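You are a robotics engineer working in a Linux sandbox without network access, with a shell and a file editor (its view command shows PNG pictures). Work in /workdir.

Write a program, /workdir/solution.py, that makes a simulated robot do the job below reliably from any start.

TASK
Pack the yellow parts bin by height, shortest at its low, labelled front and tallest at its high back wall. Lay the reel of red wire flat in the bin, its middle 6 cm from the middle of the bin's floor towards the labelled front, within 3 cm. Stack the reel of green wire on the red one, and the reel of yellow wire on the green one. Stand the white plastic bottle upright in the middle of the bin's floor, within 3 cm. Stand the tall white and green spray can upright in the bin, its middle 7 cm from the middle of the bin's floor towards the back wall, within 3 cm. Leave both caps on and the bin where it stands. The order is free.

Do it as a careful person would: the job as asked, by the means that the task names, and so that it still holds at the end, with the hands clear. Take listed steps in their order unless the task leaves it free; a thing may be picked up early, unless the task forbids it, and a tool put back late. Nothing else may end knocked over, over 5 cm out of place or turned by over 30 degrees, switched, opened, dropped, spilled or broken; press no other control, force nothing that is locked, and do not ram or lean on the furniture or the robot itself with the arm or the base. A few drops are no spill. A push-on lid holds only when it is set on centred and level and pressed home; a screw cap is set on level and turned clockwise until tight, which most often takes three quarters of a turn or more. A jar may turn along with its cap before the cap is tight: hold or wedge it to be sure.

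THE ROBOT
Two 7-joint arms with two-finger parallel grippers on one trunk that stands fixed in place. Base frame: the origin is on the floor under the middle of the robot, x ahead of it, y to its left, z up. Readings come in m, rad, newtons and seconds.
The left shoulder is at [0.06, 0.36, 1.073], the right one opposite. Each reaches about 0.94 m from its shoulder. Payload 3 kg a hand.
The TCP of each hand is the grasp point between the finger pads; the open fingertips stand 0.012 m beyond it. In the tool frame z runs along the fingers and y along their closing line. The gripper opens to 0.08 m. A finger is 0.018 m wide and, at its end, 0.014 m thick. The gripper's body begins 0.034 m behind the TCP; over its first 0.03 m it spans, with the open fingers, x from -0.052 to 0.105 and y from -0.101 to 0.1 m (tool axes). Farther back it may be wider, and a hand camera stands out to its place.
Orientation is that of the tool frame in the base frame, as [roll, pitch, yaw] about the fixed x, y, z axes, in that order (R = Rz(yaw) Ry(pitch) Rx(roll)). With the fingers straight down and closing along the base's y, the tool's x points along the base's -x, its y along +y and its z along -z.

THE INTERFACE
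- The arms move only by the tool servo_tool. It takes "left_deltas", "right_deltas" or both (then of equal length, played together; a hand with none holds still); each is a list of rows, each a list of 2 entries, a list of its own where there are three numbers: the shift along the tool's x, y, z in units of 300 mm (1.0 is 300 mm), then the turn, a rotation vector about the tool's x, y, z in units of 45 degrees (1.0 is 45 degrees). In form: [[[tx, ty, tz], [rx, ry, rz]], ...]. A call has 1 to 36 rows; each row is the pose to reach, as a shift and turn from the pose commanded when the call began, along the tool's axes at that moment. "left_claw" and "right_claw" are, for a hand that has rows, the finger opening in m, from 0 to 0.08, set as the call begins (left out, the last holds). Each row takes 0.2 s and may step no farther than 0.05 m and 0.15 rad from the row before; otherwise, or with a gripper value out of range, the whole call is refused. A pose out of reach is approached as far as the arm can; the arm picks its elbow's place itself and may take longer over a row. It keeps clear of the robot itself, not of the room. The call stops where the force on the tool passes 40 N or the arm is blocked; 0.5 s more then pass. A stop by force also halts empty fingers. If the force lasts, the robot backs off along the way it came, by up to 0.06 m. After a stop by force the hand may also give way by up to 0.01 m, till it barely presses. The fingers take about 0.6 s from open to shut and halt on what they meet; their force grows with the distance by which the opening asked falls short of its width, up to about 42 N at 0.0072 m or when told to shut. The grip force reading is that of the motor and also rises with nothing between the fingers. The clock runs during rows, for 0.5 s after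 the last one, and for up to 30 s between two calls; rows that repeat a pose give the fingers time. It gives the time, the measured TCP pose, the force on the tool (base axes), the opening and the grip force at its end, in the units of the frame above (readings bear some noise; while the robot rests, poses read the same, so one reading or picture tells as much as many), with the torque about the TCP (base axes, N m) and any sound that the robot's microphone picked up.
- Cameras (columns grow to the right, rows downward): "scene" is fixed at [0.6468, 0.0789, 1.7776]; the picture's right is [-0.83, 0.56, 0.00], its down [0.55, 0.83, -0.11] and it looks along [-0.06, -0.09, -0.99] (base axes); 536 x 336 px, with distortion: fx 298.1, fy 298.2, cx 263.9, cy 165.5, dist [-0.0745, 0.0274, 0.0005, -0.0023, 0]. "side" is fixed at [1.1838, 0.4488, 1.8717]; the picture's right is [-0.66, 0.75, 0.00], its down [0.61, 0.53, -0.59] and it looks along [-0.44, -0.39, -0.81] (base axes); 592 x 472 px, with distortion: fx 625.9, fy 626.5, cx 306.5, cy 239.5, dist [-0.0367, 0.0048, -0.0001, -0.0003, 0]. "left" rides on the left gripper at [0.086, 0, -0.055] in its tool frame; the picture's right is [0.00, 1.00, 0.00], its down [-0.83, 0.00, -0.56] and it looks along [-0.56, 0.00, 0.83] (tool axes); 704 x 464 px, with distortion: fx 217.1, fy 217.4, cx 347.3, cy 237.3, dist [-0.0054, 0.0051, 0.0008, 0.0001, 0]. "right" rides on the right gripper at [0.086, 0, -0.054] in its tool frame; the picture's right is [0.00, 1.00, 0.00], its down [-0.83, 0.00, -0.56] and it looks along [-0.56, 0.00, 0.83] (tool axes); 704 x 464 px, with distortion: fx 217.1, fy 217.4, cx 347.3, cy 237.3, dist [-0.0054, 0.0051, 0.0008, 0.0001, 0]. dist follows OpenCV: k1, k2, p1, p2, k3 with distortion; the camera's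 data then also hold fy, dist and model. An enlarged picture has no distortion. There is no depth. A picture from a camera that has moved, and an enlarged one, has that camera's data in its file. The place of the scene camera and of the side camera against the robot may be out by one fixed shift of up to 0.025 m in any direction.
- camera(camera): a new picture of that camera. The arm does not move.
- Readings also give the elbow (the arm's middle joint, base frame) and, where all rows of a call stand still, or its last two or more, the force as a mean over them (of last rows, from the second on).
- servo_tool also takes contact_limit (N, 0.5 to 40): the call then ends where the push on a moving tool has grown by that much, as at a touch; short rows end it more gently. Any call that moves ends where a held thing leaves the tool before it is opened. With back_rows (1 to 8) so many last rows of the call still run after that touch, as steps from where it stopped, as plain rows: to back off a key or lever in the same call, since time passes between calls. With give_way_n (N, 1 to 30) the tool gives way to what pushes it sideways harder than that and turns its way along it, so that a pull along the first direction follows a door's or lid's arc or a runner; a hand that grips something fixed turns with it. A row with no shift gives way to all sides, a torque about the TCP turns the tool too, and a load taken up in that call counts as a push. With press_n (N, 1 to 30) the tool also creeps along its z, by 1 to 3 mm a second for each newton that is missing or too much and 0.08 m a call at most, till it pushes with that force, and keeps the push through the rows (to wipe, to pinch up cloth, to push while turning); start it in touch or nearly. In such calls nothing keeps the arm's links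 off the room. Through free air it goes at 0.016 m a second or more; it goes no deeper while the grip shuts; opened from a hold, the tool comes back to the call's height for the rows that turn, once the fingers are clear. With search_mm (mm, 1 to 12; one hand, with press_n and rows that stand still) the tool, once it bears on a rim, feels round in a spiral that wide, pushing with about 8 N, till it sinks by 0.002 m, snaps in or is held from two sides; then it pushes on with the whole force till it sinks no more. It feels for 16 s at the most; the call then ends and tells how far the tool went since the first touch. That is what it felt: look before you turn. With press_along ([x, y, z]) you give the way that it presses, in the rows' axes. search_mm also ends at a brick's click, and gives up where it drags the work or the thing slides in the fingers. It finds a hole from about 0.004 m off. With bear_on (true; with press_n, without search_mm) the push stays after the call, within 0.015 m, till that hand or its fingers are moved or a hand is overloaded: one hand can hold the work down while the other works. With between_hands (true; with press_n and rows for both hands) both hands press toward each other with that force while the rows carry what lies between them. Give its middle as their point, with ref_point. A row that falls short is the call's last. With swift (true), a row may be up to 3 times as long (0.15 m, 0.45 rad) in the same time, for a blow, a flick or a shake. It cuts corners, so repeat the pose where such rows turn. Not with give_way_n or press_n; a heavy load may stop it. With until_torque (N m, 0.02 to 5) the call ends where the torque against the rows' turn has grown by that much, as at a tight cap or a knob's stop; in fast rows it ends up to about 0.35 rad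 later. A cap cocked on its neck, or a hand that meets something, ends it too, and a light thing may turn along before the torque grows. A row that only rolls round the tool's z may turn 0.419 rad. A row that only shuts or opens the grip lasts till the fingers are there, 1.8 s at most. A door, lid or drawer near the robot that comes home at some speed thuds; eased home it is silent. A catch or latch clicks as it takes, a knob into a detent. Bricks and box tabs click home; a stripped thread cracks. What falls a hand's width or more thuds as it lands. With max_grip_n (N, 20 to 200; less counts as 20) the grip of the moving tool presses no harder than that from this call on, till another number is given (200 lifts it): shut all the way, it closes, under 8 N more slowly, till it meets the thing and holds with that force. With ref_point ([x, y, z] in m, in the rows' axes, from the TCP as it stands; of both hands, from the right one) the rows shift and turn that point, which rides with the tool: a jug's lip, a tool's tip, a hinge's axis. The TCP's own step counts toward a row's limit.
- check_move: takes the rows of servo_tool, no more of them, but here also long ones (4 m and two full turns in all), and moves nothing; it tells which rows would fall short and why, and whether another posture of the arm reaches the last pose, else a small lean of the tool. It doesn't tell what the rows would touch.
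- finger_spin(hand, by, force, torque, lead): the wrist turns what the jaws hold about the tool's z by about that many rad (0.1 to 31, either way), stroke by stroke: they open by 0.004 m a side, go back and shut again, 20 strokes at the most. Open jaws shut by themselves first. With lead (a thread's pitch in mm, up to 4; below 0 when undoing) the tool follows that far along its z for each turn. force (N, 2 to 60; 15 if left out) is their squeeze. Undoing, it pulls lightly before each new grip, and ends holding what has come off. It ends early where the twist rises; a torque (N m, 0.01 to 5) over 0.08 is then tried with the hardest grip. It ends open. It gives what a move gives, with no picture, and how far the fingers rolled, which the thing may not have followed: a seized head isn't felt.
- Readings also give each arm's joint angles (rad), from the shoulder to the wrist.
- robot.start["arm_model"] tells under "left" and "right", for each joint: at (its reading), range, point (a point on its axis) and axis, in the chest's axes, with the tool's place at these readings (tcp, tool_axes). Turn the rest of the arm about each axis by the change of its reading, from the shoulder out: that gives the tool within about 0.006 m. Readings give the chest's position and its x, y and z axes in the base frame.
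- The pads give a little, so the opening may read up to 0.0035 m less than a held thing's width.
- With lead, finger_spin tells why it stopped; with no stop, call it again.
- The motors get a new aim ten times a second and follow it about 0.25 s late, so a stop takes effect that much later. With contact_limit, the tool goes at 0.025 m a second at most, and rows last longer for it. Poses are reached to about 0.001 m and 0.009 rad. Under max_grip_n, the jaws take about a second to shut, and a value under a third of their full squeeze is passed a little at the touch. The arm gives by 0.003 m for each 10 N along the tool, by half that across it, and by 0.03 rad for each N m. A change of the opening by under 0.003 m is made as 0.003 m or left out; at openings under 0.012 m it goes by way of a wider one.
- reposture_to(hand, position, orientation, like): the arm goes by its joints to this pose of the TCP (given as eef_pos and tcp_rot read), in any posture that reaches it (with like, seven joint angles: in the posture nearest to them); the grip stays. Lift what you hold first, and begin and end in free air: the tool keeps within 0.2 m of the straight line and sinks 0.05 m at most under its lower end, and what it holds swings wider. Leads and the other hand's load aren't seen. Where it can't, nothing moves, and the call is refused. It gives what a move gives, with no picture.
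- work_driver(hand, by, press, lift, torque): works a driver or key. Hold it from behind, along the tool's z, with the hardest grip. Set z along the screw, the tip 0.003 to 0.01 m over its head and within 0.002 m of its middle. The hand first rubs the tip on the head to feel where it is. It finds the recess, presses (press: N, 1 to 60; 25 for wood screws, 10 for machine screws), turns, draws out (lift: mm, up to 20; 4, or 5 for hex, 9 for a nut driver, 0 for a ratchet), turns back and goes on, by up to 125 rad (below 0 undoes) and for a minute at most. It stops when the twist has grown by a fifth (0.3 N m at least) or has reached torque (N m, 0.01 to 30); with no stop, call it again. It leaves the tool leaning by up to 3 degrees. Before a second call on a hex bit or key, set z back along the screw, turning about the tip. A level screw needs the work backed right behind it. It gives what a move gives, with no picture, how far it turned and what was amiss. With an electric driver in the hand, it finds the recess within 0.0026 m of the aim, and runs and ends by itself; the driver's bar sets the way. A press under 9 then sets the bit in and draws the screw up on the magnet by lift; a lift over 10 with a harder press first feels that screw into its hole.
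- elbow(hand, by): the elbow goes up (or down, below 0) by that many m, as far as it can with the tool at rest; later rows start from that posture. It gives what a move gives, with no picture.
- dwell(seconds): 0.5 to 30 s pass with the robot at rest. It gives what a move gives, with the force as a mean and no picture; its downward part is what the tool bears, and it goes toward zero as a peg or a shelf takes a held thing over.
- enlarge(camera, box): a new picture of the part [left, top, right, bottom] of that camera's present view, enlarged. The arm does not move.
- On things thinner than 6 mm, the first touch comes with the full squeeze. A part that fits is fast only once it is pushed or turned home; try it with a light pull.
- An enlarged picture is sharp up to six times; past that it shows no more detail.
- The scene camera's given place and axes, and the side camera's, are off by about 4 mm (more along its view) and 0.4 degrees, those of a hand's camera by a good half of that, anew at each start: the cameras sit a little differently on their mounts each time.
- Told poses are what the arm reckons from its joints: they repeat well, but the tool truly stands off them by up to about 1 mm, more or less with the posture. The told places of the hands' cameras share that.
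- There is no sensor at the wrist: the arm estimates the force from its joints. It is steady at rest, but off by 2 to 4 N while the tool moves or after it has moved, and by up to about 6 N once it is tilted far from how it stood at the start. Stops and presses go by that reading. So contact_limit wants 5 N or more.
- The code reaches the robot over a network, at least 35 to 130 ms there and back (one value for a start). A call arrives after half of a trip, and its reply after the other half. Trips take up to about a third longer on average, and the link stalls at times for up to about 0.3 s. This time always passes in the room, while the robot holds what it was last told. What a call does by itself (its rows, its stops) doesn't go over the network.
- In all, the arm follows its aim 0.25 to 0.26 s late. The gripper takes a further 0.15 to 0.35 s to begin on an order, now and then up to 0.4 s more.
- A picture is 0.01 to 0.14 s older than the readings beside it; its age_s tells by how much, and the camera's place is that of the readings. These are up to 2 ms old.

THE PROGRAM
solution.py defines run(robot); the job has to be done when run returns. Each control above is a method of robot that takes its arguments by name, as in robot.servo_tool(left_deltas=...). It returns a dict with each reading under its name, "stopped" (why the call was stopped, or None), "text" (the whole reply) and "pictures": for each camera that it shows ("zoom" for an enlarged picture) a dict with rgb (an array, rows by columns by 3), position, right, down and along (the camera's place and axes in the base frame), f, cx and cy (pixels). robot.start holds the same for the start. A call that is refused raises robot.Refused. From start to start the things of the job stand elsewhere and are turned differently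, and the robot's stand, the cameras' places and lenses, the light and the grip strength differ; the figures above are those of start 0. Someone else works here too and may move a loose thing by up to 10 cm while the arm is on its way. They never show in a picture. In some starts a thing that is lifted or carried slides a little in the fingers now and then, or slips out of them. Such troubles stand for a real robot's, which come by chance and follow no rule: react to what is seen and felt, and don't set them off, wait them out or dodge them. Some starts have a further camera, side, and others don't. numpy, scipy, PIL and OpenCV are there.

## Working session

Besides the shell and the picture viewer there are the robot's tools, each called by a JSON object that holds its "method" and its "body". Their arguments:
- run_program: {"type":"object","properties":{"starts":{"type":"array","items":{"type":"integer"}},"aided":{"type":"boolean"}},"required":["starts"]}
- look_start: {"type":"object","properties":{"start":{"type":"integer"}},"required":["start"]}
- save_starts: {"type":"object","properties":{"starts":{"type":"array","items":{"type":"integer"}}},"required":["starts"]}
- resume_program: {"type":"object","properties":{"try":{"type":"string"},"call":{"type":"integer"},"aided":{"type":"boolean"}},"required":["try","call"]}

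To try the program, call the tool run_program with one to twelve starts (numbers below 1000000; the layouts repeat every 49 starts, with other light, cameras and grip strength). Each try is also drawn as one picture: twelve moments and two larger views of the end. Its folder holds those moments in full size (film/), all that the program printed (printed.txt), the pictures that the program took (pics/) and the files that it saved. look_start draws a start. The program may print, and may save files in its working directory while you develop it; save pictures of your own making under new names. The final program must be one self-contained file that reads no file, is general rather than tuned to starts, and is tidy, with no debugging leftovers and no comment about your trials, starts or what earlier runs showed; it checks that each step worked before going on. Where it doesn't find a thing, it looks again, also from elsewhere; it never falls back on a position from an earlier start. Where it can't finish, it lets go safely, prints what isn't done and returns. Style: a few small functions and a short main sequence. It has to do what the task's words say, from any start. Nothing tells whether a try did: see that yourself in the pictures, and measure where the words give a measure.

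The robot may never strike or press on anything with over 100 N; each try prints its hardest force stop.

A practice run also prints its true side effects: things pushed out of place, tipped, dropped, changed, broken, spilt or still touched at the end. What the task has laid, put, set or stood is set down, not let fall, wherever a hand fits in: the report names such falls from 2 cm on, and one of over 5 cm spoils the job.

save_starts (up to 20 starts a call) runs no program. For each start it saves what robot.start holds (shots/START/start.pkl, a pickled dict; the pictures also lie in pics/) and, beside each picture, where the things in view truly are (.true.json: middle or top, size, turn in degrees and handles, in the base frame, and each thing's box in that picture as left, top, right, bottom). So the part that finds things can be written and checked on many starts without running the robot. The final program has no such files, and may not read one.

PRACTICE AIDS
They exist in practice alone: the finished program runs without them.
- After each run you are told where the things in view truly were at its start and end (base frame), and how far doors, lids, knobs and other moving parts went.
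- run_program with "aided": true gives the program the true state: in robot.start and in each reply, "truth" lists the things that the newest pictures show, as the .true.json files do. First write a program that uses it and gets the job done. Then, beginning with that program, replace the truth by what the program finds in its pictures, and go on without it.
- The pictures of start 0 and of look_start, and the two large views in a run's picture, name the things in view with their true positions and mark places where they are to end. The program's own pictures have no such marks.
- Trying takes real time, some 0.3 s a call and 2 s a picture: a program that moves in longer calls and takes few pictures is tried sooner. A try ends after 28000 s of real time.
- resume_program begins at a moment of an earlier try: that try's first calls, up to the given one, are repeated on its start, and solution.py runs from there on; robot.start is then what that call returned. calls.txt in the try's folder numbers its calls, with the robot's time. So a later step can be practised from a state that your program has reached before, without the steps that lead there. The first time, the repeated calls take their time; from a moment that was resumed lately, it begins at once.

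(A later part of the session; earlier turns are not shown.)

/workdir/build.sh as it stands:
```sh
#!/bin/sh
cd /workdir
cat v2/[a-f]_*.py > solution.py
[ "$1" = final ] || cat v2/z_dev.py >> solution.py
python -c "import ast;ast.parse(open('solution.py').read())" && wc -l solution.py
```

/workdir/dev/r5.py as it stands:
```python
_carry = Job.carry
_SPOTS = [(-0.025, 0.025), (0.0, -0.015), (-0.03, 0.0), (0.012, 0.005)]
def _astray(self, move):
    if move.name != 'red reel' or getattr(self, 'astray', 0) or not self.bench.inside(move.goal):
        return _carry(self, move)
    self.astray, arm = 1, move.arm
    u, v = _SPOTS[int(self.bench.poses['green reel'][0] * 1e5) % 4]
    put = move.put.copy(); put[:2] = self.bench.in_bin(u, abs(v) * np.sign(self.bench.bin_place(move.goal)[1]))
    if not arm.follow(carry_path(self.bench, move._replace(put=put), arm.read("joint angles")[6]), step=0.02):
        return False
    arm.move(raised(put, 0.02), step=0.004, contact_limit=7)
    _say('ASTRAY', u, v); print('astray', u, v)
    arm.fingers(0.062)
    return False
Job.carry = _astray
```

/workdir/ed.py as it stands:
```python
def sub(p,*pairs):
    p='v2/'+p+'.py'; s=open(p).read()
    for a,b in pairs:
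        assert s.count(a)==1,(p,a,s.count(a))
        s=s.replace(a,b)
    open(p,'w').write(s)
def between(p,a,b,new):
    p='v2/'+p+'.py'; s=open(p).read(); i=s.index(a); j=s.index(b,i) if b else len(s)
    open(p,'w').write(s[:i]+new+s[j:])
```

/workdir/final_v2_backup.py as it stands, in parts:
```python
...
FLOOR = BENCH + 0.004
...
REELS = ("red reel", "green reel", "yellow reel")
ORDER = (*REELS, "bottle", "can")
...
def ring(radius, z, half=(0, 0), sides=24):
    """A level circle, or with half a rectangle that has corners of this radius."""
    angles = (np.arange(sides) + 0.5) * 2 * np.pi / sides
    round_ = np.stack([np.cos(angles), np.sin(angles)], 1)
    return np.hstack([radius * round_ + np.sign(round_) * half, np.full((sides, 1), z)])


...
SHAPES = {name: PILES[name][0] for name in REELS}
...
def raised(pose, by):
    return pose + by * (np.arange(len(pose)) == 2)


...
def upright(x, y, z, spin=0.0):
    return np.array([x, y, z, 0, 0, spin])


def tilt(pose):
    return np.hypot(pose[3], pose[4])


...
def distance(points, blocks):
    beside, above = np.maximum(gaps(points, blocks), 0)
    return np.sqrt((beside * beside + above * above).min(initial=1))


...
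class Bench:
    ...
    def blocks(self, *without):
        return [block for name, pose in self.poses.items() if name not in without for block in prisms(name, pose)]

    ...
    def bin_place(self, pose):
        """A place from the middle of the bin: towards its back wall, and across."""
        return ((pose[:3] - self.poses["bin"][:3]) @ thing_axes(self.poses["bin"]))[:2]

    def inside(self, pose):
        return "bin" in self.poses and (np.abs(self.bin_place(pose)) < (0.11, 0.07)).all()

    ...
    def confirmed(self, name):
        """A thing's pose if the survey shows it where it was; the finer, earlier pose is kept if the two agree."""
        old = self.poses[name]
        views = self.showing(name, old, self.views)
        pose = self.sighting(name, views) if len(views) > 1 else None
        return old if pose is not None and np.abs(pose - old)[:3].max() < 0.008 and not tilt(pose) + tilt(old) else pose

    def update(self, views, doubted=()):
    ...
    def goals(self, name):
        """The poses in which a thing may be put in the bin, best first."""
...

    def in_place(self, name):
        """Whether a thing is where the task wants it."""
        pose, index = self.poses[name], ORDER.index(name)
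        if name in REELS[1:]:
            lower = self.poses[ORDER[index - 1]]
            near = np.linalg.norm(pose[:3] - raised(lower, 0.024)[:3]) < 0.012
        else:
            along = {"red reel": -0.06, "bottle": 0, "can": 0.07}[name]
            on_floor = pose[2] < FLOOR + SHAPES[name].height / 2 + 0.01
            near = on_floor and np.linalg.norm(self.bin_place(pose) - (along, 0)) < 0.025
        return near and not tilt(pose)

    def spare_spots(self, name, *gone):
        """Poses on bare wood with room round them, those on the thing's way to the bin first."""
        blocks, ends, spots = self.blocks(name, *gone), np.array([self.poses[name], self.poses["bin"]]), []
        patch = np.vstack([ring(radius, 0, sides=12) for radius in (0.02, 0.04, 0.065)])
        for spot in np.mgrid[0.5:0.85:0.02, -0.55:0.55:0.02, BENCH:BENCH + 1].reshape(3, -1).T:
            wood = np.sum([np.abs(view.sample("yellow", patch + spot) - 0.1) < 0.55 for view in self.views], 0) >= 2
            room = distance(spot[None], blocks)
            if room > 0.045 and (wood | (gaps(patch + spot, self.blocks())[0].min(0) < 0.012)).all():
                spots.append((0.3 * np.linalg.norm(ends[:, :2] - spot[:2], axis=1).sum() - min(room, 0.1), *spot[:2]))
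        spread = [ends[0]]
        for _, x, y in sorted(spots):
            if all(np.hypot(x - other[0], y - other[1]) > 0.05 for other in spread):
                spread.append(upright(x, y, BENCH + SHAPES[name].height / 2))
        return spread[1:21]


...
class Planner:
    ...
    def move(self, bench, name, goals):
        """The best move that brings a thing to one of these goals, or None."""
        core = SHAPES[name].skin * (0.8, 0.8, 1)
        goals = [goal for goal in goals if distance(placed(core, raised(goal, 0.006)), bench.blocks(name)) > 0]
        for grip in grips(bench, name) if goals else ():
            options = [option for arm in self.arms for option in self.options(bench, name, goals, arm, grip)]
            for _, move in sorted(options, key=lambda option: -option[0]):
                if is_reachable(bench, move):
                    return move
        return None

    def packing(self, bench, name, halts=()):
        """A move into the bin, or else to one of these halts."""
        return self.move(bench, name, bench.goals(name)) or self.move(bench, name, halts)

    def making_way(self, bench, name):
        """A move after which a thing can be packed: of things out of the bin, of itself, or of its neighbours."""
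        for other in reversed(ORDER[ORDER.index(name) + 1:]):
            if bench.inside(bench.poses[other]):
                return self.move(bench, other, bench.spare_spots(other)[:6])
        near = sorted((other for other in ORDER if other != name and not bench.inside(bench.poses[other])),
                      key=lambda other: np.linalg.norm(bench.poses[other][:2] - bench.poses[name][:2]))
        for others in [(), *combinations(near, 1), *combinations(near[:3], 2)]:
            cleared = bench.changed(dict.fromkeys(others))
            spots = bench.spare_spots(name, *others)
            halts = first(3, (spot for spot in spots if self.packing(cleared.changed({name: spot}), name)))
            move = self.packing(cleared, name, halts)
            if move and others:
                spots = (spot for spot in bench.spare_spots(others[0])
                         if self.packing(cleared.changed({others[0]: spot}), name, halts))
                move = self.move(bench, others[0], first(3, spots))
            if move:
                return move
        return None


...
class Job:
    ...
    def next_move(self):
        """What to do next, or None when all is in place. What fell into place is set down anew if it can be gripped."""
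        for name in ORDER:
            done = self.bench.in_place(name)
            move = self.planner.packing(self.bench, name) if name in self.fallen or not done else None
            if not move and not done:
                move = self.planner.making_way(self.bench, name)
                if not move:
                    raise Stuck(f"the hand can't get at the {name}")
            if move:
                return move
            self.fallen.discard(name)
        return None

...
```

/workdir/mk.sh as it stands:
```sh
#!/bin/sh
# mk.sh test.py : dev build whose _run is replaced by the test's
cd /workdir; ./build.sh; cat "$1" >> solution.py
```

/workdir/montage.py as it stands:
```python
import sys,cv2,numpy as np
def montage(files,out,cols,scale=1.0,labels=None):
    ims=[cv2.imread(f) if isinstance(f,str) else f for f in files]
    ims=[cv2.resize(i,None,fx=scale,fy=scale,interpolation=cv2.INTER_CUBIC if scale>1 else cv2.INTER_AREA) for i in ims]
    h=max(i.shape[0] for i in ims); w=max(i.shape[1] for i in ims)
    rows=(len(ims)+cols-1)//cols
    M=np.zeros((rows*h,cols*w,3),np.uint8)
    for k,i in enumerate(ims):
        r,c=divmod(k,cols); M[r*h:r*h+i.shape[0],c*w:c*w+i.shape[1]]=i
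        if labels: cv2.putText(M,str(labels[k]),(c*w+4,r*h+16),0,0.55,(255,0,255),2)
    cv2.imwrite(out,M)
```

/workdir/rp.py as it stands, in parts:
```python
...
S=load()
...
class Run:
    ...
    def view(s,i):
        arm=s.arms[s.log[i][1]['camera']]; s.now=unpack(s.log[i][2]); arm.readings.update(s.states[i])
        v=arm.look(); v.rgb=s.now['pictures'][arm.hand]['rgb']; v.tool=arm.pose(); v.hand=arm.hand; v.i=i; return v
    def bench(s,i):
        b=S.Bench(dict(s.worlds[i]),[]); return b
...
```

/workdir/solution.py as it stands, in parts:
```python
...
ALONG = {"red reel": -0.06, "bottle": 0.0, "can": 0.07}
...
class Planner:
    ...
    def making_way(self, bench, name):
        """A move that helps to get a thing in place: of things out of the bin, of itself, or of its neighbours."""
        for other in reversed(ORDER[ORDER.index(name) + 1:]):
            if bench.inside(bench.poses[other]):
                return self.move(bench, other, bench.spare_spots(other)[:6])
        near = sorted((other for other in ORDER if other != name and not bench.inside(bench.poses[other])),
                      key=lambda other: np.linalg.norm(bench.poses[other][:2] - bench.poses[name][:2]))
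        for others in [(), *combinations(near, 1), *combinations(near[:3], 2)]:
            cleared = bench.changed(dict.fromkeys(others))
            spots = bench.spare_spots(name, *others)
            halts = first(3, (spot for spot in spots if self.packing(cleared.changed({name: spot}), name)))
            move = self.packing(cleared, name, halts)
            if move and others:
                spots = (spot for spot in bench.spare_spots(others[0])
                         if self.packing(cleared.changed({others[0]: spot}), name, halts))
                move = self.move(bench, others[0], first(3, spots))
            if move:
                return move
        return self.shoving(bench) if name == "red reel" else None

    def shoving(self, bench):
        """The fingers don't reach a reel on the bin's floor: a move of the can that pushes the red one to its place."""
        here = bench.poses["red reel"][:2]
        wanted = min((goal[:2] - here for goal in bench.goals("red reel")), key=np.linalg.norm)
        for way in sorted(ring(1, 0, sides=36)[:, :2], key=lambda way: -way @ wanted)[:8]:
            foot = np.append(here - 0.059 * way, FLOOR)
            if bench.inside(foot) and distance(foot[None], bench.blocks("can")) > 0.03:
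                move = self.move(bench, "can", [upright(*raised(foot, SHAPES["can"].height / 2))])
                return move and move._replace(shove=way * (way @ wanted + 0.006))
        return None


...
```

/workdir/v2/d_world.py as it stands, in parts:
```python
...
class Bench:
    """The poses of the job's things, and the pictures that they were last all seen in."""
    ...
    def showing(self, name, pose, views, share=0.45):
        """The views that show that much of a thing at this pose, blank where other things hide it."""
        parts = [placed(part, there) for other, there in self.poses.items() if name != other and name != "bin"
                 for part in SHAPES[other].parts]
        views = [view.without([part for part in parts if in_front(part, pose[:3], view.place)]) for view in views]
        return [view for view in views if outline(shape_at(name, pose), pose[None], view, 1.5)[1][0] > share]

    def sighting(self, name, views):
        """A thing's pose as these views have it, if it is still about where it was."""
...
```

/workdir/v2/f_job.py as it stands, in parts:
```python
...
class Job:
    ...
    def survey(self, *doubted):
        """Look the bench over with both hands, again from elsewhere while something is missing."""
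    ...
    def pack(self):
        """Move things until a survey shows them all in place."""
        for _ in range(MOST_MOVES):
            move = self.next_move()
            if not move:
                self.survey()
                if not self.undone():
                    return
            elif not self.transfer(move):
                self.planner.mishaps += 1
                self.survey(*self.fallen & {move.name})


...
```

```bash
cd /workdir; for s in 131 132 133 134; do echo == $s; grep -A32 -B3 ASTRAY runs/030_start$s/trace.txt | grep -vE '^ +[0-9]+ t[0-9]+ . rows[0-9]+ \[[-0-9., ]*1\.1[0-9]*\]' | cut -c1-170; done; cat meas.py; python3 meas.py runs/030*
```

```text
== 131
    17 t58 l rows22 [0.673, 0.117, 0.889] gap 0.0529  
    18 t59 l rows1 [0.674, 0.127, 0.872] gap 0.0529  
    19 t62 l rows12 [0.673, 0.127, 0.827] gap 0.0529  
ASTRAY -0.03 0.0
    20 t64 l rows4 [0.673, 0.127, 0.827] gap 0.0619  
    21 t65 l rows4 [0.673, 0.127, 0.827] gap 0.0619  
DONE red reel False red -12,-314,-4 true [0.672, 0.125, 0.776, 0.0, 223.0]
    23 t69 l rows5 [0.673, 0.126, 1.02] gap 0.0619  
SURVEY 10s missing [] doubted (('red reel',),): red -1,1 | gre -0,-2 | yel -5,0 | bot 1,-1 a-1 | can 2,-2 | bin 7,4 a-1
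PLAN 5s -> ('green reel', 'left', 0.013, [0.655, -0.08, 0.785, 0.524, 0.175], [0.668, 0.12, 0.813, 7.272, 0.17])
    34 t99 l rows6 [0.654, -0.08, 1.022] gap 0.0689  
  LOOK True gre -0,-0
    36 t108 l rows19 [0.653, -0.078, 0.835] gap 0.0689  
  LOOK True gre 1,1
    38 t111 l rows6 [0.657, -0.077, 0.785] gap 0.0689  
    39 t112 l rows4 [0.657, -0.077, 0.785] gap 0.0529  
    40 t117 l rows17 [0.668, 0.121, 0.89] gap 0.0529  
    41 t122 l rows21 [0.668, 0.119, 0.814] gap 0.0529 stopped in row 21 (left hand): the force on the tool changed by as much as was asked; the commanded  
    42 t123 l rows4 [0.668, 0.12, 0.814] gap 0.0619  
    43 t125 l rows5 [0.667, 0.121, 1.019] gap 0.0619  
  LOOK True gre 1,2
DONE green reel True gre 1,2 true [0.668, 0.118, 0.8, 0.0, -70.0]
PLAN 1s -> ('yellow reel', 'left', 0.007, [0.681, 0.41, 0.779, 0.524, 0.0], [0.669, 0.12, 0.831, 7.098, 0.0])
    45 t128 l rows7 [0.682, 0.411, 1.019] gap 0.0689  
  LOOK True yel -1,1
    47 t137 l rows20 [0.684, 0.409, 0.829] gap 0.0689  
  LOOK True yel 0,0
    49 t140 l rows6 [0.687, 0.41, 0.78] gap 0.0689  
    50 t142 l rows4 [0.687, 0.41, 0.779] gap 0.0526  
    51 t147 l rows22 [0.67, 0.119, 0.858] gap 0.0526  
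== 132
    16 t55 r rows22 [0.704, -0.021, 0.931] gap 0.0528  
    17 t57 r rows4 [0.713, 0.037, 0.911] gap 0.0528  
    18 t62 r rows22 [0.712, 0.036, 0.826] gap 0.0528  
ASTRAY 0.0 -0.015
    19 t64 r rows4 [0.713, 0.036, 0.826] gap 0.0618  
    20 t65 r rows4 [0.713, 0.036, 0.826] gap 0.0618  
DONE red reel False red -48,-338,-4 true [0.713, 0.034, 0.776, 0.0, 45.0]
    21 t67 r rows5 [0.712, 0.037, 1.02] gap 0.0618  
SURVEY 9s missing [] doubted (('red reel',),): red -0,2 | gre -1,2 | yel -1,2 | bot 1,1 a1 | can 0,-1 | bin 3,2 a-0
PLAN 68s -> ('can', 'right', 0.0755, [0.789, -0.365, 0.927, 1.047, -0.349], [0.771, 0.031, 0.931, 1.394, -0.35])
    35 t118 r rows9 [0.79, -0.366, 1.021] gap 0.0678  
  LOOK True can 1,4
    37 t121 r rows5 [0.79, -0.36, 0.977] gap 0.0678  
  LOOK True can 1,3
    39 t124 r rows6 [0.79, -0.361, 0.927] gap 0.0678  
    40 t126 r rows4 [0.79, -0.361, 0.927] gap 0.0513  
    41 t131 r rows22 [0.777, -0.096, 1.03] gap 0.0510  
    42 t133 r rows9 [0.771, 0.031, 1.07] gap 0.0510  
    43 t138 r rows22 [0.771, 0.031, 0.983] gap 0.0510  
    44 t142 r rows15 [0.771, 0.031, 0.931] gap 0.0510 stopped in row 15 (right hand): the force on the tool changed by as much as was asked; the commanded 
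    45 t146 r rows16 [0.715, 0.035, 0.937] gap 0.0510  
    46 t148 r rows4 [0.715, 0.035, 1.09] gap 0.0510  
    47 t150 r rows9 [0.79, -0.361, 1.091] gap 0.0510  
    48 t155 r rows20 [0.79, -0.361, 1.012] gap 0.0510  
    49 t159 r rows20 [0.789, -0.361, 0.932] gap 0.0510  
    50 t161 r rows3 [0.79, -0.362, 0.927] gap 0.0510  
    51 t163 r rows4 [0.79, -0.362, 0.927] gap 0.0612  
DONE can False can 2,4 true [0.788, -0.365, 0.852, 0.0, 193.0]
== 133
    16 t53 r rows4 [0.59, -0.251, 0.786] gap 0.0525  
    17 t58 r rows20 [0.66, 0.034, 0.912] gap 0.0521  
    18 t62 r rows22 [0.66, 0.034, 0.826] gap 0.0521  
ASTRAY 0.0 -0.015
    19 t64 r rows4 [0.66, 0.034, 0.826] gap 0.0621  
    20 t66 r rows4 [0.66, 0.034, 0.826] gap 0.0621  
DONE red reel False red -64,-278,-4 true [0.654, 0.028, 0.776, 0.0, -35.0]
    21 t67 r rows5 [0.66, 0.035, 1.02] gap 0.0621  
SURVEY 10s missing [] doubted (('red reel',),): red -1,-2 | gre -1,0 | yel -4,-1 | bot 3,1 a1 | can 2,-0 | bin -0,-0 a0
PLAN 69s -> ('can', 'right', 0.0755, [0.67, -0.485, 0.927, 5.236, 0.0], [0.71, 0.011, 0.931, 12.224, 0.0])
    34 t118 r rows8 [0.669, -0.486, 1.021] gap 0.0680  
  LOOK True can 2,-1
    36 t121 r rows5 [0.67, -0.486, 0.976] gap 0.0680  
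  LOOK True can 1,-1
    38 t124 r rows5 [0.669, -0.486, 0.927] gap 0.0680  
    39 t126 r rows4 [0.669, -0.486, 0.927] gap 0.0499  
    40 t131 r rows22 [0.692, -0.208, 1.015] gap 0.0498  
    41 t134 r rows16 [0.711, 0.011, 1.089] gap 0.0498  
    42 t139 r rows22 [0.71, 0.012, 1.002] gap 0.0498  
    43 t144 r rows20 [0.711, 0.01, 0.931] gap 0.0498 stopped in row 20 (right hand): the force on the tool changed by as much as was asked; the commanded 
    44 t148 r rows15 [0.66, 0.024, 0.937] gap 0.0498  
    45 t149 r rows4 [0.661, 0.023, 1.09] gap 0.0498  
    46 t152 r rows12 [0.67, -0.486, 1.089] gap 0.0498  
    47 t157 r rows22 [0.67, -0.486, 1.001] gap 0.0498  
    48 t162 r rows20 [0.669, -0.485, 0.927] gap 0.0498  
    49 t164 r rows4 [0.669, -0.485, 0.927] gap 0.0608  
DONE can False can 1,-2 true [0.668, -0.484, 0.852, 0.0, 173.0]
    50 t165 r rows3 [0.669, -0.485, 1.016] gap 0.0608  
== 134
    16 t54 r rows22 [0.646, 0.017, 0.932] gap 0.0521  
    17 t55 r rows3 [0.652, 0.047, 0.891] gap 0.0521  
    18 t58 r rows17 [0.652, 0.046, 0.848] gap 0.0521 stopped in row 13 (right hand): the force on the tool changed by as much as was asked; the commanded 
ASTRAY 0.012 0.005
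    19 t60 r rows4 [0.652, 0.046, 0.848] gap 0.0620  
    20 t61 r rows4 [0.652, 0.046, 0.848] gap 0.0620  
DONE red reel False red -59,-369,-4 true [0.652, 0.045, 0.776, 0.0, 150.0]
    21 t63 r rows4 [0.65, 0.046, 1.01] gap 0.0620  
    25 t66 r rows1 [0.648, 0.044, 1.019] gap 0.0620  
SURVEY 10s missing [] doubted (('red reel',),): red 1,1 | gre 0,-1 | yel -3,-1 | bot 2,1 a1 | can 4,0 | bin -1,1 a-0
PLAN 73s -> ('can', 'right', 0.0755, [0.739, -0.442, 0.927, 2.793, 0.0], [0.71, 0.03, 0.931, 9.752, 0.0])
    34 t113 r rows21 [0.739, -0.442, 1.021] gap 0.0679  
  LOOK True can -1,1
    36 t116 r rows5 [0.734, -0.442, 0.977] gap 0.0679  
  LOOK True can -1,0
    38 t118 r rows5 [0.734, -0.441, 0.927] gap 0.0679  
    39 t120 r rows4 [0.733, -0.441, 0.927] gap 0.0521  
    40 t125 r rows22 [0.717, -0.126, 1.083] gap 0.0521  
    41 t127 r rows8 [0.71, 0.03, 1.089] gap 0.0521  
    42 t132 r rows22 [0.711, 0.03, 1.004] gap 0.0521  
    43 t137 r rows20 [0.71, 0.03, 0.931] gap 0.0521 stopped in row 20 (right hand): the force on the tool changed by as much as was asked; the commanded 
    44 t142 r rows20 [0.641, 0.048, 0.936] gap 0.0521  
    45 t143 r rows4 [0.642, 0.048, 1.091] gap 0.0521  
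    46 t146 r rows12 [0.733, -0.44, 1.093] gap 0.0521  
    47 t151 r rows20 [0.733, -0.441, 1.012] gap 0.0521  
    48 t155 r rows20 [0.734, -0.441, 0.933] gap 0.0521  
    49 t156 r rows3 [0.734, -0.442, 0.927] gap 0.0521  
    50 t159 r rows4 [0.734, -0.442, 0.927] gap 0.0611  
DONE can False can -2,0 true [0.736, -0.442, 0.852, 0.0, 266.0]
    51 t160 r rows3 [0.734, -0.442, 1.016] gap 0.0611  
from rp import *
import glob
for d in sys.argv[1:]:
    R=Run(d.split('/')[-1]); w=R.worlds[-1]; w0=next(x for x in R.worlds if 'bin' in x); b=S.Bench(w,[])
    e=lambda n,u: np.linalg.norm(b.bin_place(w[n])-(u,0))*1000
    print(R.name, f"red {e('red reel',-.06):.0f} bottle {e('bottle',0):.0f} can {e('can',.07):.0f} | stack {np.linalg.norm(w['green reel'][:2]-w['red reel'][:2])*1000:.0f} {np.linalg.norm(w['yellow reel'][:2]-w['green reel'][:2])*1000:.0f} | tilts",[round(np.degrees(w[n][3])) for n in S.ORDER], f"bin moved {np.linalg.norm(w['bin'][:2]-w0['bin'][:2])*1000:.0f}")
030_start131 red 34 bottle 22 can 14 | stack 8 1 | tilts [0, 0, 0, 0, 0] bin moved 7
030_start132 red 17 bottle 13 can 7 | stack 6 3 | tilts [0, 0, 0, 0, 0] bin moved 0
030_start133 red 12 bottle 8 can 1 | stack 5 1 | tilts [0, 0, 0, 0, 0] bin moved 0
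030_start134 red 12 bottle 11 can 2 | stack 7 0 | tilts [0, 0, 0, 0, 0] bin moved 2
```

```bash
cd /workdir; head -22 runs/030_start131/trace.txt | cut -c1-170; sed -n 13,40p rp.py; cat > t29.py <<'E'
from rp import *
for run in sys.argv[1:]:
    R=Run(run); w=R.worlds[-1]; w0=next(x for x in R.worlds if 'bin' in x)
    b=S.Bench({n:p.copy() for n,p in w.items()},[R.view(i) for i in R.looks[-5:]])
    for n in S.ORDER: b.poses[n][3:5]=0
    b.poses['bin'][2]=S.BENCH+.0625; true=b.poses['bin'].copy(); o=[]
    for off in ((0,0),(.006,.004)):
        b.poses['bin']=true+np.array([*off,0,0,0,0])
        p=b.sighting('bin',b.showing('bin',b.poses['bin'],b.views))
        o.append(None if p is None else (((p-true)[:2]*1000).round(1).tolist(),round(np.degrees((p-true)[5]),1)))
    print(run,o,'moved',(np.linalg.norm(w['bin'][:2]-w0['bin'][:2])*1000).round(1),flush=True)
E
ls runs | grep -E '^(021|023|030)' | xargs -n 14 -P 2 python3 t29.py
```

```text
    1 t2 r rows6 [0.63, -0.4, 1.15] gap 0.0799  
    2 t4 l rows5 [0.63, 0.399, 1.151] gap 0.0799  
    5 t6 r rows6 [0.63, -0.139, 1.151] gap 0.0799  
    6 t8 l rows6 [0.63, 0.14, 1.149] gap 0.0799  
SURVEY 21s missing [] doubted ((),): red -1,-2 | gre -0,-2 | yel -5,0 | bot 1,-1 a-1 | can 2,-2 | bin 1,0 a1
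PLAN 2s -> ('red reel', 'left', 0.013, [0.657, -0.193, 0.785, 3.142, 0.367], [0.663, 0.15, 0.807, 10.589, 0.37])
    9 t34 r rows9 [0.42, -0.45, 1.12] gap 0.0799  
    10 t39 l rows22 [0.654, -0.165, 1.03] gap 0.0689  
    11 t40 l rows2 [0.658, -0.192, 1.021] gap 0.0689  
  LOOK True red 3,1
    13 t48 l rows19 [0.659, -0.191, 0.834] gap 0.0689  
  LOOK True red 2,2
    15 t51 l rows5 [0.66, -0.19, 0.785] gap 0.0689  
    16 t53 l rows4 [0.66, -0.19, 0.784] gap 0.0529  
    17 t58 l rows22 [0.673, 0.117, 0.889] gap 0.0529  
    18 t59 l rows1 [0.674, 0.127, 0.872] gap 0.0529  
    19 t62 l rows12 [0.673, 0.127, 0.827] gap 0.0529  
ASTRAY -0.03 0.0
    20 t64 l rows4 [0.673, 0.127, 0.827] gap 0.0619  
    21 t65 l rows4 [0.673, 0.127, 0.827] gap 0.0619  
DONE red reel False red -12,-314,-4 true [0.672, 0.125, 0.776, 0.0, 223.0]
    22 t68 r rows5 [0.63, -0.402, 1.151] gap 0.0799  
        s.name=name; s.log=pickle.load(open(f'runs/{name}/log.pkl','rb')); s.start=unpack(s.log[0][2]); s.job=S.Job(s)
        s.arms={a.hand:a for a in s.job.arms}; s.worlds=[]; W={}; s.states=[]; st={}
        for _,_,r in s.log:
            for x in r.get('truth') or ():
                for n,t in TRUE.items():
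                    if x['name']==t and 'centre' in x:
                        c=x['centre']; W[n]=np.array([c[0],c[1],c[2]+{'bottle':.0015,'can':.015}.get(n,0),np.radians(x['tilt'])*(x['tilt']>3),0,np.radians(x['yaw']+90)])
            s.worlds.append(dict(W)); st={**st,**r}; s.states.append(st)
        s.looks=[i for i,e in enumerate(s.log) if e[0]=='camera']
    def camera(s,camera): return s.now
    def view(s,i):
        arm=s.arms[s.log[i][1]['camera']]; s.now=unpack(s.log[i][2]); arm.readings.update(s.states[i])
        v=arm.look(); v.rgb=s.now['pictures'][arm.hand]['rgb']; v.tool=arm.pose(); v.hand=arm.hand; v.i=i; return v
    def bench(s,i):
        b=S.Bench(dict(s.worlds[i]),[]); return b
def draw(v,items,scale=3,boxed=None):
    im=cv2.resize(v.rgb[:,:,::-1],None,fx=scale,fy=scale,interpolation=cv2.INTER_CUBIC)
    im[cv2.resize(np.isnan(v.tones['dark']).astype(np.uint8),None,fx=scale,fy=scale)>0]//=2
    allp=[]
    for n,p,c in items:
        for part in S.SHAPES[n].parts:
            px=(v.pixels(S.placed(part,p))+.5)*scale-.5; allp.append(px)
            if c: cv2.polylines(im,[cv2.convexHull((px*16).clip(-1e6,1e6).astype(np.int32))],True,c,1,cv2.LINE_AA,4)
    if boxed:
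        a=np.vstack(allp); c=((a.min(0)+a.max(0))/2).clip(0,im.shape[1::-1]); r=int(min(np.ptp(a,axis=0).max()*.7+20,700))
        im=cv2.resize(cv2.getRectSubPix(im,(2*r,2*r),tuple(map(float,c))),(boxed,boxed),interpolation=cv2.INTER_AREA)
    return im
021_start107 [([-0.3, -1.6], np.float64(0.2)), ([-0.3, -1.2], np.float64(0.0))] moved 0.0
023_start121 [([0.4, -0.9], np.float64(0.4)), ([0.1, -0.6], np.float64(0.4))] moved 0.0
021_start108 [([1.6, 2.0], np.float64(-1.0)), ([2.2, 2.5], np.float64(-0.8))] moved 0.0
023_start122 [([1.7, -1.0], np.float64(0.1)), ([2.4, -0.6], np.float64(0.1))] moved 0.0
021_start109 [([0.8, -1.3], np.float64(0.3)), ([2.0, -1.2], np.float64(0.2))] moved 0.0
023_start123 [([1.0, -1.3], np.float64(0.2)), ([3.3, -0.9], np.float64(0.4))] moved 0.0
021_start110 [([0.4, -1.1], np.float64(0.5)), ([1.4, -1.1], np.float64(0.4))] moved 0.0
023_start124 [([1.4, -2.4], np.float64(0.6)), ([2.3, -2.1], np.float64(0.7))] moved 0.0
021_start111 [([0.9, -0.1], np.float64(0.1)), ([0.9, 0.3], np.float64(-0.2))] moved 0.0
023_start125 [([1.1, -0.6], np.float64(0.5)), ([1.9, -0.4], np.float64(0.5))] moved 0.0
021_start112 [([3.1, -0.1], np.float64(0.6)), ([3.5, 0.2], np.float64(0.5))] moved 0.0
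023_start126 [([1.6, -1.2], np.float64(-0.1)), ([2.0, -1.1], np.float64(-0.1))] moved 0.0
021_start113 [([1.2, 0.6], np.float64(0.3)), ([1.6, 0.7], np.float64(0.3))] moved 0.0
023_start127 [([0.1, -1.6], np.float64(0.3)), ([0.7, -1.2], np.float64(0.3))] moved 0.0
021_start114 [([1.0, -1.2], np.float64(0.5)), ([1.4, -1.2], np.float64(0.4))] moved 0.0
023_start128 [([-0.1, 0.5], np.float64(0.1)), ([-0.3, 1.0], np.float64(0.1))] moved 0.0
021_start115 [([0.3, 0.0], np.float64(-0.6)), ([0.7, 0.3], np.float64(-0.7))] moved 0.0
023_start129 [([0.0, 0.2], np.float64(0.6)), ([0.8, 0.4], np.float64(0.7))] moved 0.0
021_start116 [([1.3, 0.5], np.float64(-0.2)), ([1.8, 0.7], np.float64(-0.2))] moved 0.0
023_start130 [([0.4, 1.0], np.float64(0.5)), ([1.2, 1.2], np.float64(0.5))] moved 0.0
030_start131 [([0.8, 0.3], np.float64(0.5)), ([1.5, 0.4], np.float64(0.7))] moved 7.2
021_start117 [([0.4, 0.4], np.float64(0.5)), ([1.2, 0.6], np.float64(0.6))] moved 0.0
030_start132 [([1.5, 1.2], np.float64(0.1)), ([2.4, 1.6], np.float64(0.1))] moved 0.0
021_start118 [([0.7, -0.9], np.float64(-0.0)), ([1.3, -0.7], np.float64(0.0))] moved 0.0
023_start119 [([0.6, 1.3], np.float64(0.5)), ([1.2, 1.5], np.float64(0.6))] moved 0.0
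030_start133 [([-0.9, -0.5], np.float64(0.3)), ([-0.6, -0.3], np.float64(0.2))] moved 0.0
023_start120 [([1.8, -1.2], np.float64(0.6)), ([2.5, -0.8], np.float64(0.8))] moved 0.0
030_start134 [([0.6, -0.6], np.float64(0.4)), ([1.0, -0.7], np.float64(0.3))] moved 2.2
```

```bash
cd /workdir; python3 - <<'E'
from ed import *
sub('d_world',
('''        """A thing's pose if the survey shows it where it was; the finer, earlier pose is kept if the two agree."""''',
 '''        """A thing's pose if the survey shows it where it was; a pose from close by is kept if the two agree."""'''),
('''        return old if pose is not None and np.abs(pose - old)[:3].max() < 0.008 and not tilt(pose) + tilt(old) else pose
''','''        agree = pose is not None and np.abs(pose - old)[:3].max() < 0.008 and not tilt(pose) + tilt(old)
        return old if agree and name != "bin" else pose
'''))
between('d_world','    def in_place(self','    def spare_spots','''    def miss(self, name):
        """How far a thing is beside its place on the bin's floor."""
        return np.linalg.norm(self.bin_place(self.poses[name]) - (ALONG[name], 0))

    def in_place(self, name):
        """Whether a thing is where the task wants it."""
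        pose = self.poses[name]
        if name in REELS[1:]:
            lower = self.poses[ORDER[ORDER.index(name) - 1]]
            near = np.linalg.norm(pose[:3] - raised(lower, 0.024)[:3]) < 0.012
        else:
            on_floor = pose[2] < FLOOR + SHAPES[name].height / 2 + 0.01
            near = on_floor and self.miss(name) < (0.03 if name in REELS else 0.025)
        return near and not tilt(pose)

''')
between('e_plan','    def shoving(self',None,'''    def shoving(self, bench, name):
        """The fingers don't reach a reel on the bin's floor: a move of the can that pushes the red one to its place."""
        pose = bench.poses[name]
        if name != "red reel" or tilt(pose) or bench.miss(name) < 0.025:
            return None
        wanted = min((goal[:2] - pose[:2] for goal in bench.goals(name)), key=np.linalg.norm)
        for way in sorted(ring(1, 0, sides=36)[:, :2], key=lambda way: -way @ wanted)[:8]:
            foot = np.append(pose[:2] - 0.059 * way, FLOOR)
            if bench.inside(foot) and distance(foot[None], bench.blocks("can")) > 0.03:
                move = self.move(bench, "can", [upright(*raised(foot, SHAPES["can"].height / 2))])
                return move and move._replace(shove=way * (way @ wanted + 0.006))
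        return None
''')
sub('e_plan', ('''return self.shoving(bench) if name == "red reel" else None''','return None'),
 ('''"""A move that helps to get a thing in place: of things out of the bin, of itself, or of its neighbours."""''',
  '''"""A move after which a thing can be packed: of things out of the bin, of itself, or of its neighbours."""'''))
sub('f_job', ('''            done = self.bench.in_place(name)
            move = self.planner.packing(self.bench, name) if name in self.fallen or not done else None
''','''            done, move = self.bench.in_place(name), None
            if name in self.fallen or not done:
                move = self.planner.packing(self.bench, name) or self.planner.shoving(self.bench, name)
'''))
E
./build.sh final; diff final_v2_backup.py solution.py; awk 'length>120' solution.py
```

```text
990 solution.py
23a24,25
> # Where things belong, from the middle of the bin's floor towards its back wall.
> ALONG = {"red reel": -0.06, "bottle": 0.0, "can": 0.07}
34c36,37
< Move = namedtuple("Move", "name arm grip pick put goal")
---
> # With a shove, the thing only serves to push another that far from put, and is then taken back.
> Move = namedtuple("Move", "name arm grip pick put goal shove", defaults=[None])
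610c613
<         """A thing's pose if the survey shows it where it was; the finer, earlier pose is kept if the two agree."""
---
>         """A thing's pose if the survey shows it where it was; a pose from close by is kept if the two agree."""
614c617,618
<         return old if pose is not None and np.abs(pose - old)[:3].max() < 0.008 and not tilt(pose) + tilt(old) else pose
---
>         agree = pose is not None and np.abs(pose - old)[:3].max() < 0.008 and not tilt(pose) + tilt(old)
>         return old if agree and name != "bin" else pose
658,660c662,673
<         places = {"red reel": [(-0.051, 0.014), (-0.051, -0.014)], "bottle": [(0.009, 0), (0.017, 0)],
<                   "can": [(0.072, 0), (0.078, 0)]}[name]
<         return [upright(*self.in_bin(*place), FLOOR + SHAPES[name].height / 2) for place in places]
---
>         if name == "red reel":
>             # The hand gets deep enough only a little aside of the very spot.
>             places = [(ALONG[name] + 0.009, across) for across in (0.014, -0.014)]
>         else:
>             ahead = max(self.bin_place(self.poses[other])[0] for other in ORDER[:ORDER.index(name)])
>             places = [(np.clip(ahead + 0.056, *{"bottle": (0.009, 0.02), "can": (0.072, 0.078)}[name]), 0)]
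>         height, spin = FLOOR + SHAPES[name].height / 2, self.poses["bin"][5]
>         return [upright(*self.in_bin(*place), height, spin) for place in places]
> 
>     def miss(self, name):
>         """How far a thing is beside its place on the bin's floor."""
>         return np.linalg.norm(self.bin_place(self.poses[name]) - (ALONG[name], 0))
664c677
<         pose, index = self.poses[name], ORDER.index(name)
---
>         pose = self.poses[name]
666c679
<             lower = self.poses[ORDER[index - 1]]
---
>             lower = self.poses[ORDER[ORDER.index(name) - 1]]
669d681
<             along = {"red reel": -0.06, "bottle": 0, "can": 0.07}[name]
671c683
<             near = on_floor and np.linalg.norm(self.bin_place(pose) - (along, 0)) < 0.025
---
>             near = on_floor and self.miss(name) < (0.03 if name in REELS else 0.025)
828a841,853
>     def shoving(self, bench, name):
>         """The fingers don't reach a reel on the bin's floor: a move of the can that pushes the red one to its place."""
>         pose = bench.poses[name]
>         if name != "red reel" or tilt(pose) or bench.miss(name) < 0.025:
>             return None
>         wanted = min((goal[:2] - pose[:2] for goal in bench.goals(name)), key=np.linalg.norm)
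>         for way in sorted(ring(1, 0, sides=36)[:, :2], key=lambda way: -way @ wanted)[:8]:
>             foot = np.append(pose[:2] - 0.059 * way, FLOOR)
>             if bench.inside(foot) and distance(foot[None], bench.blocks("can")) > 0.03:
>                 move = self.move(bench, "can", [upright(*raised(foot, SHAPES["can"].height / 2))])
>                 return move and move._replace(shove=way * (way @ wanted + 0.006))
>         return None
> 
899c924
<         """Carry out a move; False where something came between."""
---
>         """Carry out a move; False where things have to be looked over again."""
909a935,937
>         if arrived and move.shove is not None:
>             low, arrived = raised(arm.pose(), 0.006), False
>             arm.follow(np.array([low, low + np.pad(move.shove, (0, 3))]), step=0.004, contact_limit=7)
924,925c952,954
<             done = self.bench.in_place(name)
<             move = self.planner.packing(self.bench, name) if name in self.fallen or not done else None
---
>             done, move = self.bench.in_place(name), None
>             if name in self.fallen or not done:
>                 move = self.planner.packing(self.bench, name) or self.planner.shoving(self.bench, name)
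```

```bash
cd /workdir; python3 - <<'E'
from ed import *
sub('f_job', ('self.survey(*self.fallen & {move.name})','self.survey(*self.fallen)'))
E
sed -i 's/^_SPOTS = .*/_SPOTS = [(-0.038, 0.017), (-0.034, 0.016), (-0.025, 0.027), (-0.04, 0.022)]/' dev/r5.py; ./mk.sh dev/r5.py
```

```text
1069 solution.py
```

{"method": "run_program", "body": {"starts": [135,136,131,39], "aided": true}}

```text
start 135: the program ran to its end; ended at 357 s after 139 calls; force stops 0; side effects: red wire reel was let fall 4 cm into its place; picture: runs/031_start135/film.png
truly, at the start (base frame, m): red wire reel middle [0.706, -0.27, 0.772], turned -144.0 degrees; parts bin top [0.743, 0.087, 0.764], turned -118.0 degrees; green wire reel middle [0.689, -0.108, 0.772], turned -118.0 degrees; yellow wire reel middle [0.724, 0.333, 0.772], turned -158.0 degrees; alcohol bottle middle [0.816, -0.127, 0.818], turned -2.0 degrees; activator can middle [0.838, -0.283, 0.837], turned -176.0 degrees; parts bin middle [0.743, 0.087, 0.822], turned -118.0 degrees; can cap middle [0.838, -0.283, 0.92], turned -176.0 degrees; lid middle [0.816, -0.127, 0.87], turned -2.0 degrees; radio aerial middle [0.923, 0.223, 0.859], turned to 0.6 degrees (shut -45.0, open 3.0)
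truly, at the end (base frame, m): red wire reel middle [0.699, 0.125, 0.776], turned -27.0 degrees; parts bin top [0.743, 0.087, 0.764], turned -118.0 degrees; green wire reel middle [0.699, 0.119, 0.8], turned -85.0 degrees; yellow wire reel middle [0.698, 0.122, 0.824], turned -165.0 degrees; alcohol bottle middle [0.752, 0.08, 0.822], turned 61.0 degrees; activator can middle [0.807, 0.053, 0.841], turned -154.0 degrees
truly, parts that move: radio aerial turns from -45 (shut) to 3 (open) degrees: 0.6 at the start, 0.6 to 0.6 on the way, 0.6 at the end; cab door turns from 0 (shut) to 65 (open) degrees: 0 at the start, 0 to 0 on the way, 0 at the end; cooling fan turns from 0 (shut) to 360 (open) degrees: 0 at the start, 0 to 0 on the way, 0 at the end; truck camera turns from 0 (shut) to 48 (open) degrees: -0 at the start, -0 to -0 on the way, -0 at the end; video aerial turns from -50 (shut) to 50 (open) degrees: 0 at the start, 0 to 0 on the way, 0 at the end; video lead turns from -50 (shut) to 50 (open) degrees: 0 at the start, 0 to 0 on the way, 0 at the end; motor lead turns from 0 (shut) to 60 (open) degrees: -0 at the start, -0 to -0 on the way, -0 at the end; video loom turns from -25 (shut) to 25 (open) degrees: -0 at the start, -0 to -0 on the way, -0 at the end
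astray -0.038 0.017
The bin is packed.

start 136: the program ran to its end; ended at 341 s after 129 calls; force stops 0; side effects: red wire reel was let fall 4 cm into its place; picture: runs/031_start136/film.png
truly, at the start (base frame, m): red wire reel middle [0.706, -0.283, 0.772], turned 83.0 degrees; parts bin top [0.76, 0.05, 0.764], turned -90.0 degrees; green wire reel middle [0.687, -0.117, 0.772], turned 40.0 degrees; yellow wire reel middle [0.726, 0.335, 0.772], turned 164.0 degrees; alcohol bottle middle [0.827, -0.126, 0.818], turned 60.0 degrees; activator can middle [0.727, -0.46, 0.837], turned 90.0 degrees; can cap middle [0.727, -0.46, 0.92], turned 90.0 degrees; parts bin middle [0.76, 0.05, 0.822], turned -90.0 degrees; lid middle [0.827, -0.126, 0.87], turned 60.0 degrees; radio aerial middle [0.923, 0.173, 0.859], turned to 0.6 degrees (shut -45.0, open 3.0); motor lead middle [0.947, 0.236, 0.863], turned to -0.0 degrees (shut 0.0, open 60.0); cab door middle [0.941, 0.342, 0.862], turned to 0.0 degrees (shut 0.0, open 65.0); battery socket middle [0.971, 0.207, 0.869], turned to 0.0 degrees (shut -25.0, open 0.0); video lead middle [0.999, 0.261, 0.935], turned to 0.0 degrees (shut -50.0, open 50.0); video loom middle [0.987, 0.249, 0.898], turned to -0.0 degrees (shut -25.0, open 25.0); rear wheel middle [0.931, 0.218, 0.796], turned to 0.0 degrees (shut 0.0, open 360.0)
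truly, at the end (base frame, m): red wire reel middle [0.712, 0.065, 0.776], turned 61.0 degrees; parts bin top [0.76, 0.05, 0.764], turned -90.0 degrees; green wire reel middle [0.71, 0.065, 0.8], turned 61.0 degrees; yellow wire reel middle [0.71, 0.064, 0.824], turned 145.0 degrees; alcohol bottle middle [0.772, 0.05, 0.822], turned 90.0 degrees; activator can middle [0.828, 0.046, 0.841], turned 131.0 degrees
truly, parts that move: radio aerial turns from -45 (shut) to 3 (open) degrees: 0.6 at the start, 0.6 to 0.6 on the way, 0.6 at the end; motor lead turns from 0 (shut) to 60 (open) degrees: -0 at the start, -0 to -0 on the way, -0 at the end; cab door turns from 0 (shut) to 65 (open) degrees: 0 at the start, 0 to 0 on the way, 0 at the end; battery socket turns from -25 (shut) to 0 (open) degrees: 0 at the start, 0 to 0 on the way, 0 at the end; video lead turns from -50 (shut) to 50 (open) degrees: 0 at the start, 0 to 0 on the way, 0 at the end; video loom turns from -25 (shut) to 25 (open) degrees: -0 at the start, -0 to -0 on the way, -0 at the end; rear wheel turns from 0 (shut) to 360 (open) degrees: 0 at the start, 0 to 0 on the way, 0 at the end; cooling fan turns from 0 (shut) to 360 (open) degrees: 0 at the start, 0 to 0 on the way, 0 at the end
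astray -0.034 0.016
The bin is packed.

start 131: the program ran to its end; ended at 330 s after 125 calls; force stops 0; side effects: red wire reel was let fall 4 cm into its place; picture: runs/031_start131/film.png
truly, at the start (base frame, m): red wire reel middle [0.658, -0.191, 0.772], turned 66.0 degrees; parts bin top [0.697, 0.11, 0.764], turned -124.0 degrees; green wire reel middle [0.655, -0.078, 0.772], turned 172.0 degrees; yellow wire reel middle [0.686, 0.41, 0.772], turned 153.0 degrees; alcohol bottle middle [0.778, -0.192, 0.818], turned -2.0 degrees; activator can middle [0.665, -0.376, 0.837], turned -70.0 degrees; can cap middle [0.665, -0.376, 0.92], turned -70.0 degrees; parts bin middle [0.697, 0.11, 0.822], turned -124.0 degrees; lid middle [0.778, -0.192, 0.87], turned -2.0 degrees; radio aerial middle [0.873, 0.223, 0.859], turned to 0.6 degrees (shut -45.0, open 3.0); motor lead middle [0.897, 0.286, 0.863], turned to -0.0 degrees (shut 0.0, open 60.0); battery socket middle [0.921, 0.257, 0.869], turned to 0.0 degrees (shut -25.0, open 0.0); rear wheel middle [0.881, 0.268, 0.796], turned to 0.0 degrees (shut 0.0, open 360.0); cab door middle [0.891, 0.392, 0.862], turned to 0.0 degrees (shut 0.0, open 65.0); video loom middle [0.937, 0.299, 0.898], turned to -0.0 degrees (shut -25.0, open 25.0); video lead middle [0.949, 0.311, 0.935], turned to 0.0 degrees (shut -50.0, open 50.0)
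truly, at the end (base frame, m): red wire reel middle [0.666, 0.152, 0.776], turned 126.0 degrees; parts bin top [0.697, 0.11, 0.764], turned -124.0 degrees; green wire reel middle [0.666, 0.15, 0.8], turned -141.0 degrees; yellow wire reel middle [0.667, 0.152, 0.824], turned 159.0 degrees; alcohol bottle middle [0.708, 0.104, 0.822], turned 54.0 degrees; activator can middle [0.758, 0.07, 0.841], turned -43.0 degrees
truly, parts that move: radio aerial turns from -45 (shut) to 3 (open) degrees: 0.6 at the start, 0.6 to 0.6 on the way, 0.6 at the end; motor lead turns from 0 (shut) to 60 (open) degrees: -0 at the start, -0 to -0 on the way, -0 at the end; battery socket turns from -25 (shut) to 0 (open) degrees: 0 at the start, 0 to 0 on the way, 0 at the end; rear wheel turns from 0 (shut) to 360 (open) degrees: 0 at the start, 0 to 0 on the way, 0 at the end; cab door turns from 0 (shut) to 65 (open) degrees: 0 at the start, 0 to 0 on the way, 0 at the end; video loom turns from -25 (shut) to 25 (open) degrees: -0 at the start, -0 to -0 on the way, -0 at the end; video lead turns from -50 (shut) to 50 (open) degrees: 0 at the start, 0 to 0 on the way, 0 at the end; cooling fan turns from 0 (shut) to 360 (open) degrees: 0 at the start, 0 to 0 on the way, 0 at the end
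astray -0.034 0.016
The bin is packed.

start 39: the program ran to its end; ended at 545 s after 194 calls; force stops 0; side effects: wire reel red tipped; picture: runs/031_start39/film.png
truly, at the start (base frame, m): red wire reel middle [0.59, -0.3, 0.772], turned -90.0 degrees; parts bin top [0.66, 0.0, 0.764], turned -90.0 degrees; green wire reel middle [0.59, -0.18, 0.772], turned -90.0 degrees; yellow wire reel middle [0.625, 0.13, 0.772], turned 177.0 degrees; alcohol bottle middle [0.739, -0.244, 0.818], turned 82.0 degrees; activator can middle [0.679, -0.357, 0.837], turned -109.0 degrees; can cap middle [0.679, -0.357, 0.92], turned -109.0 degrees; parts bin middle [0.66, 0.0, 0.822], turned -90.0 degrees; lid middle [0.739, -0.244, 0.87], turned 82.0 degrees; radio aerial middle [0.823, 0.123, 0.859], turned to 0.6 degrees (shut -45.0, open 3.0); motor lead middle [0.847, 0.185, 0.863], turned to -0.0 degrees (shut 0.0, open 60.0); battery socket middle [0.871, 0.157, 0.869], turned to 0.0 degrees (shut -25.0, open 0.0); rear wheel middle [0.832, 0.168, 0.796], turned to 0.0 degrees (shut 0.0, open 360.0); video loom middle [0.887, 0.199, 0.898], turned to -0.0 degrees (shut -25.0, open 25.0); cab door middle [0.841, 0.292, 0.862], turned to 0.0 degrees (shut 0.0, open 65.0); tweezers middle [0.87, 0.053, 0.764], turned -90.0 degrees
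truly, at the end (base frame, m): red wire reel middle [0.609, -0.015, 0.776], turned 64.0 degrees; green wire reel middle [0.614, -0.018, 0.8], turned -110.0 degrees; yellow wire reel middle [0.612, -0.016, 0.824], turned -174.0 degrees; alcohol bottle middle [0.667, -0.001, 0.822], turned 91.0 degrees; activator can middle [0.733, -0.002, 0.841], turned -89.0 degrees
truly, parts that move: radio aerial turns from -45 (shut) to 3 (open) degrees: 0.6 at the start, 0.6 to 0.6 on the way, 0.6 at the end; motor lead turns from 0 (shut) to 60 (open) degrees: -0 at the start, -0 to -0 on the way, -0 at the end; battery socket turns from -25 (shut) to 0 (open) degrees: 0 at the start, 0 to 0 on the way, 0 at the end; rear wheel turns from 0 (shut) to 360 (open) degrees: 0 at the start, 0 to 0 on the way, 0 at the end; video loom turns from -25 (shut) to 25 (open) degrees: -0 at the start, -0 to -0 on the way, -0 at the end; cab door turns from 0 (shut) to 65 (open) degrees: 0 at the start, 0 to 0 on the way, 0 at the end; front wheel turns from 0 (shut) to 360 (open) degrees: 0 at the start, 0 to 0 on the way, 0 at the end; truck camera turns from 0 (shut) to 48 (open) degrees: -0 at the start, -0 to -0 on the way, -0 at the end
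The bin is packed.
```

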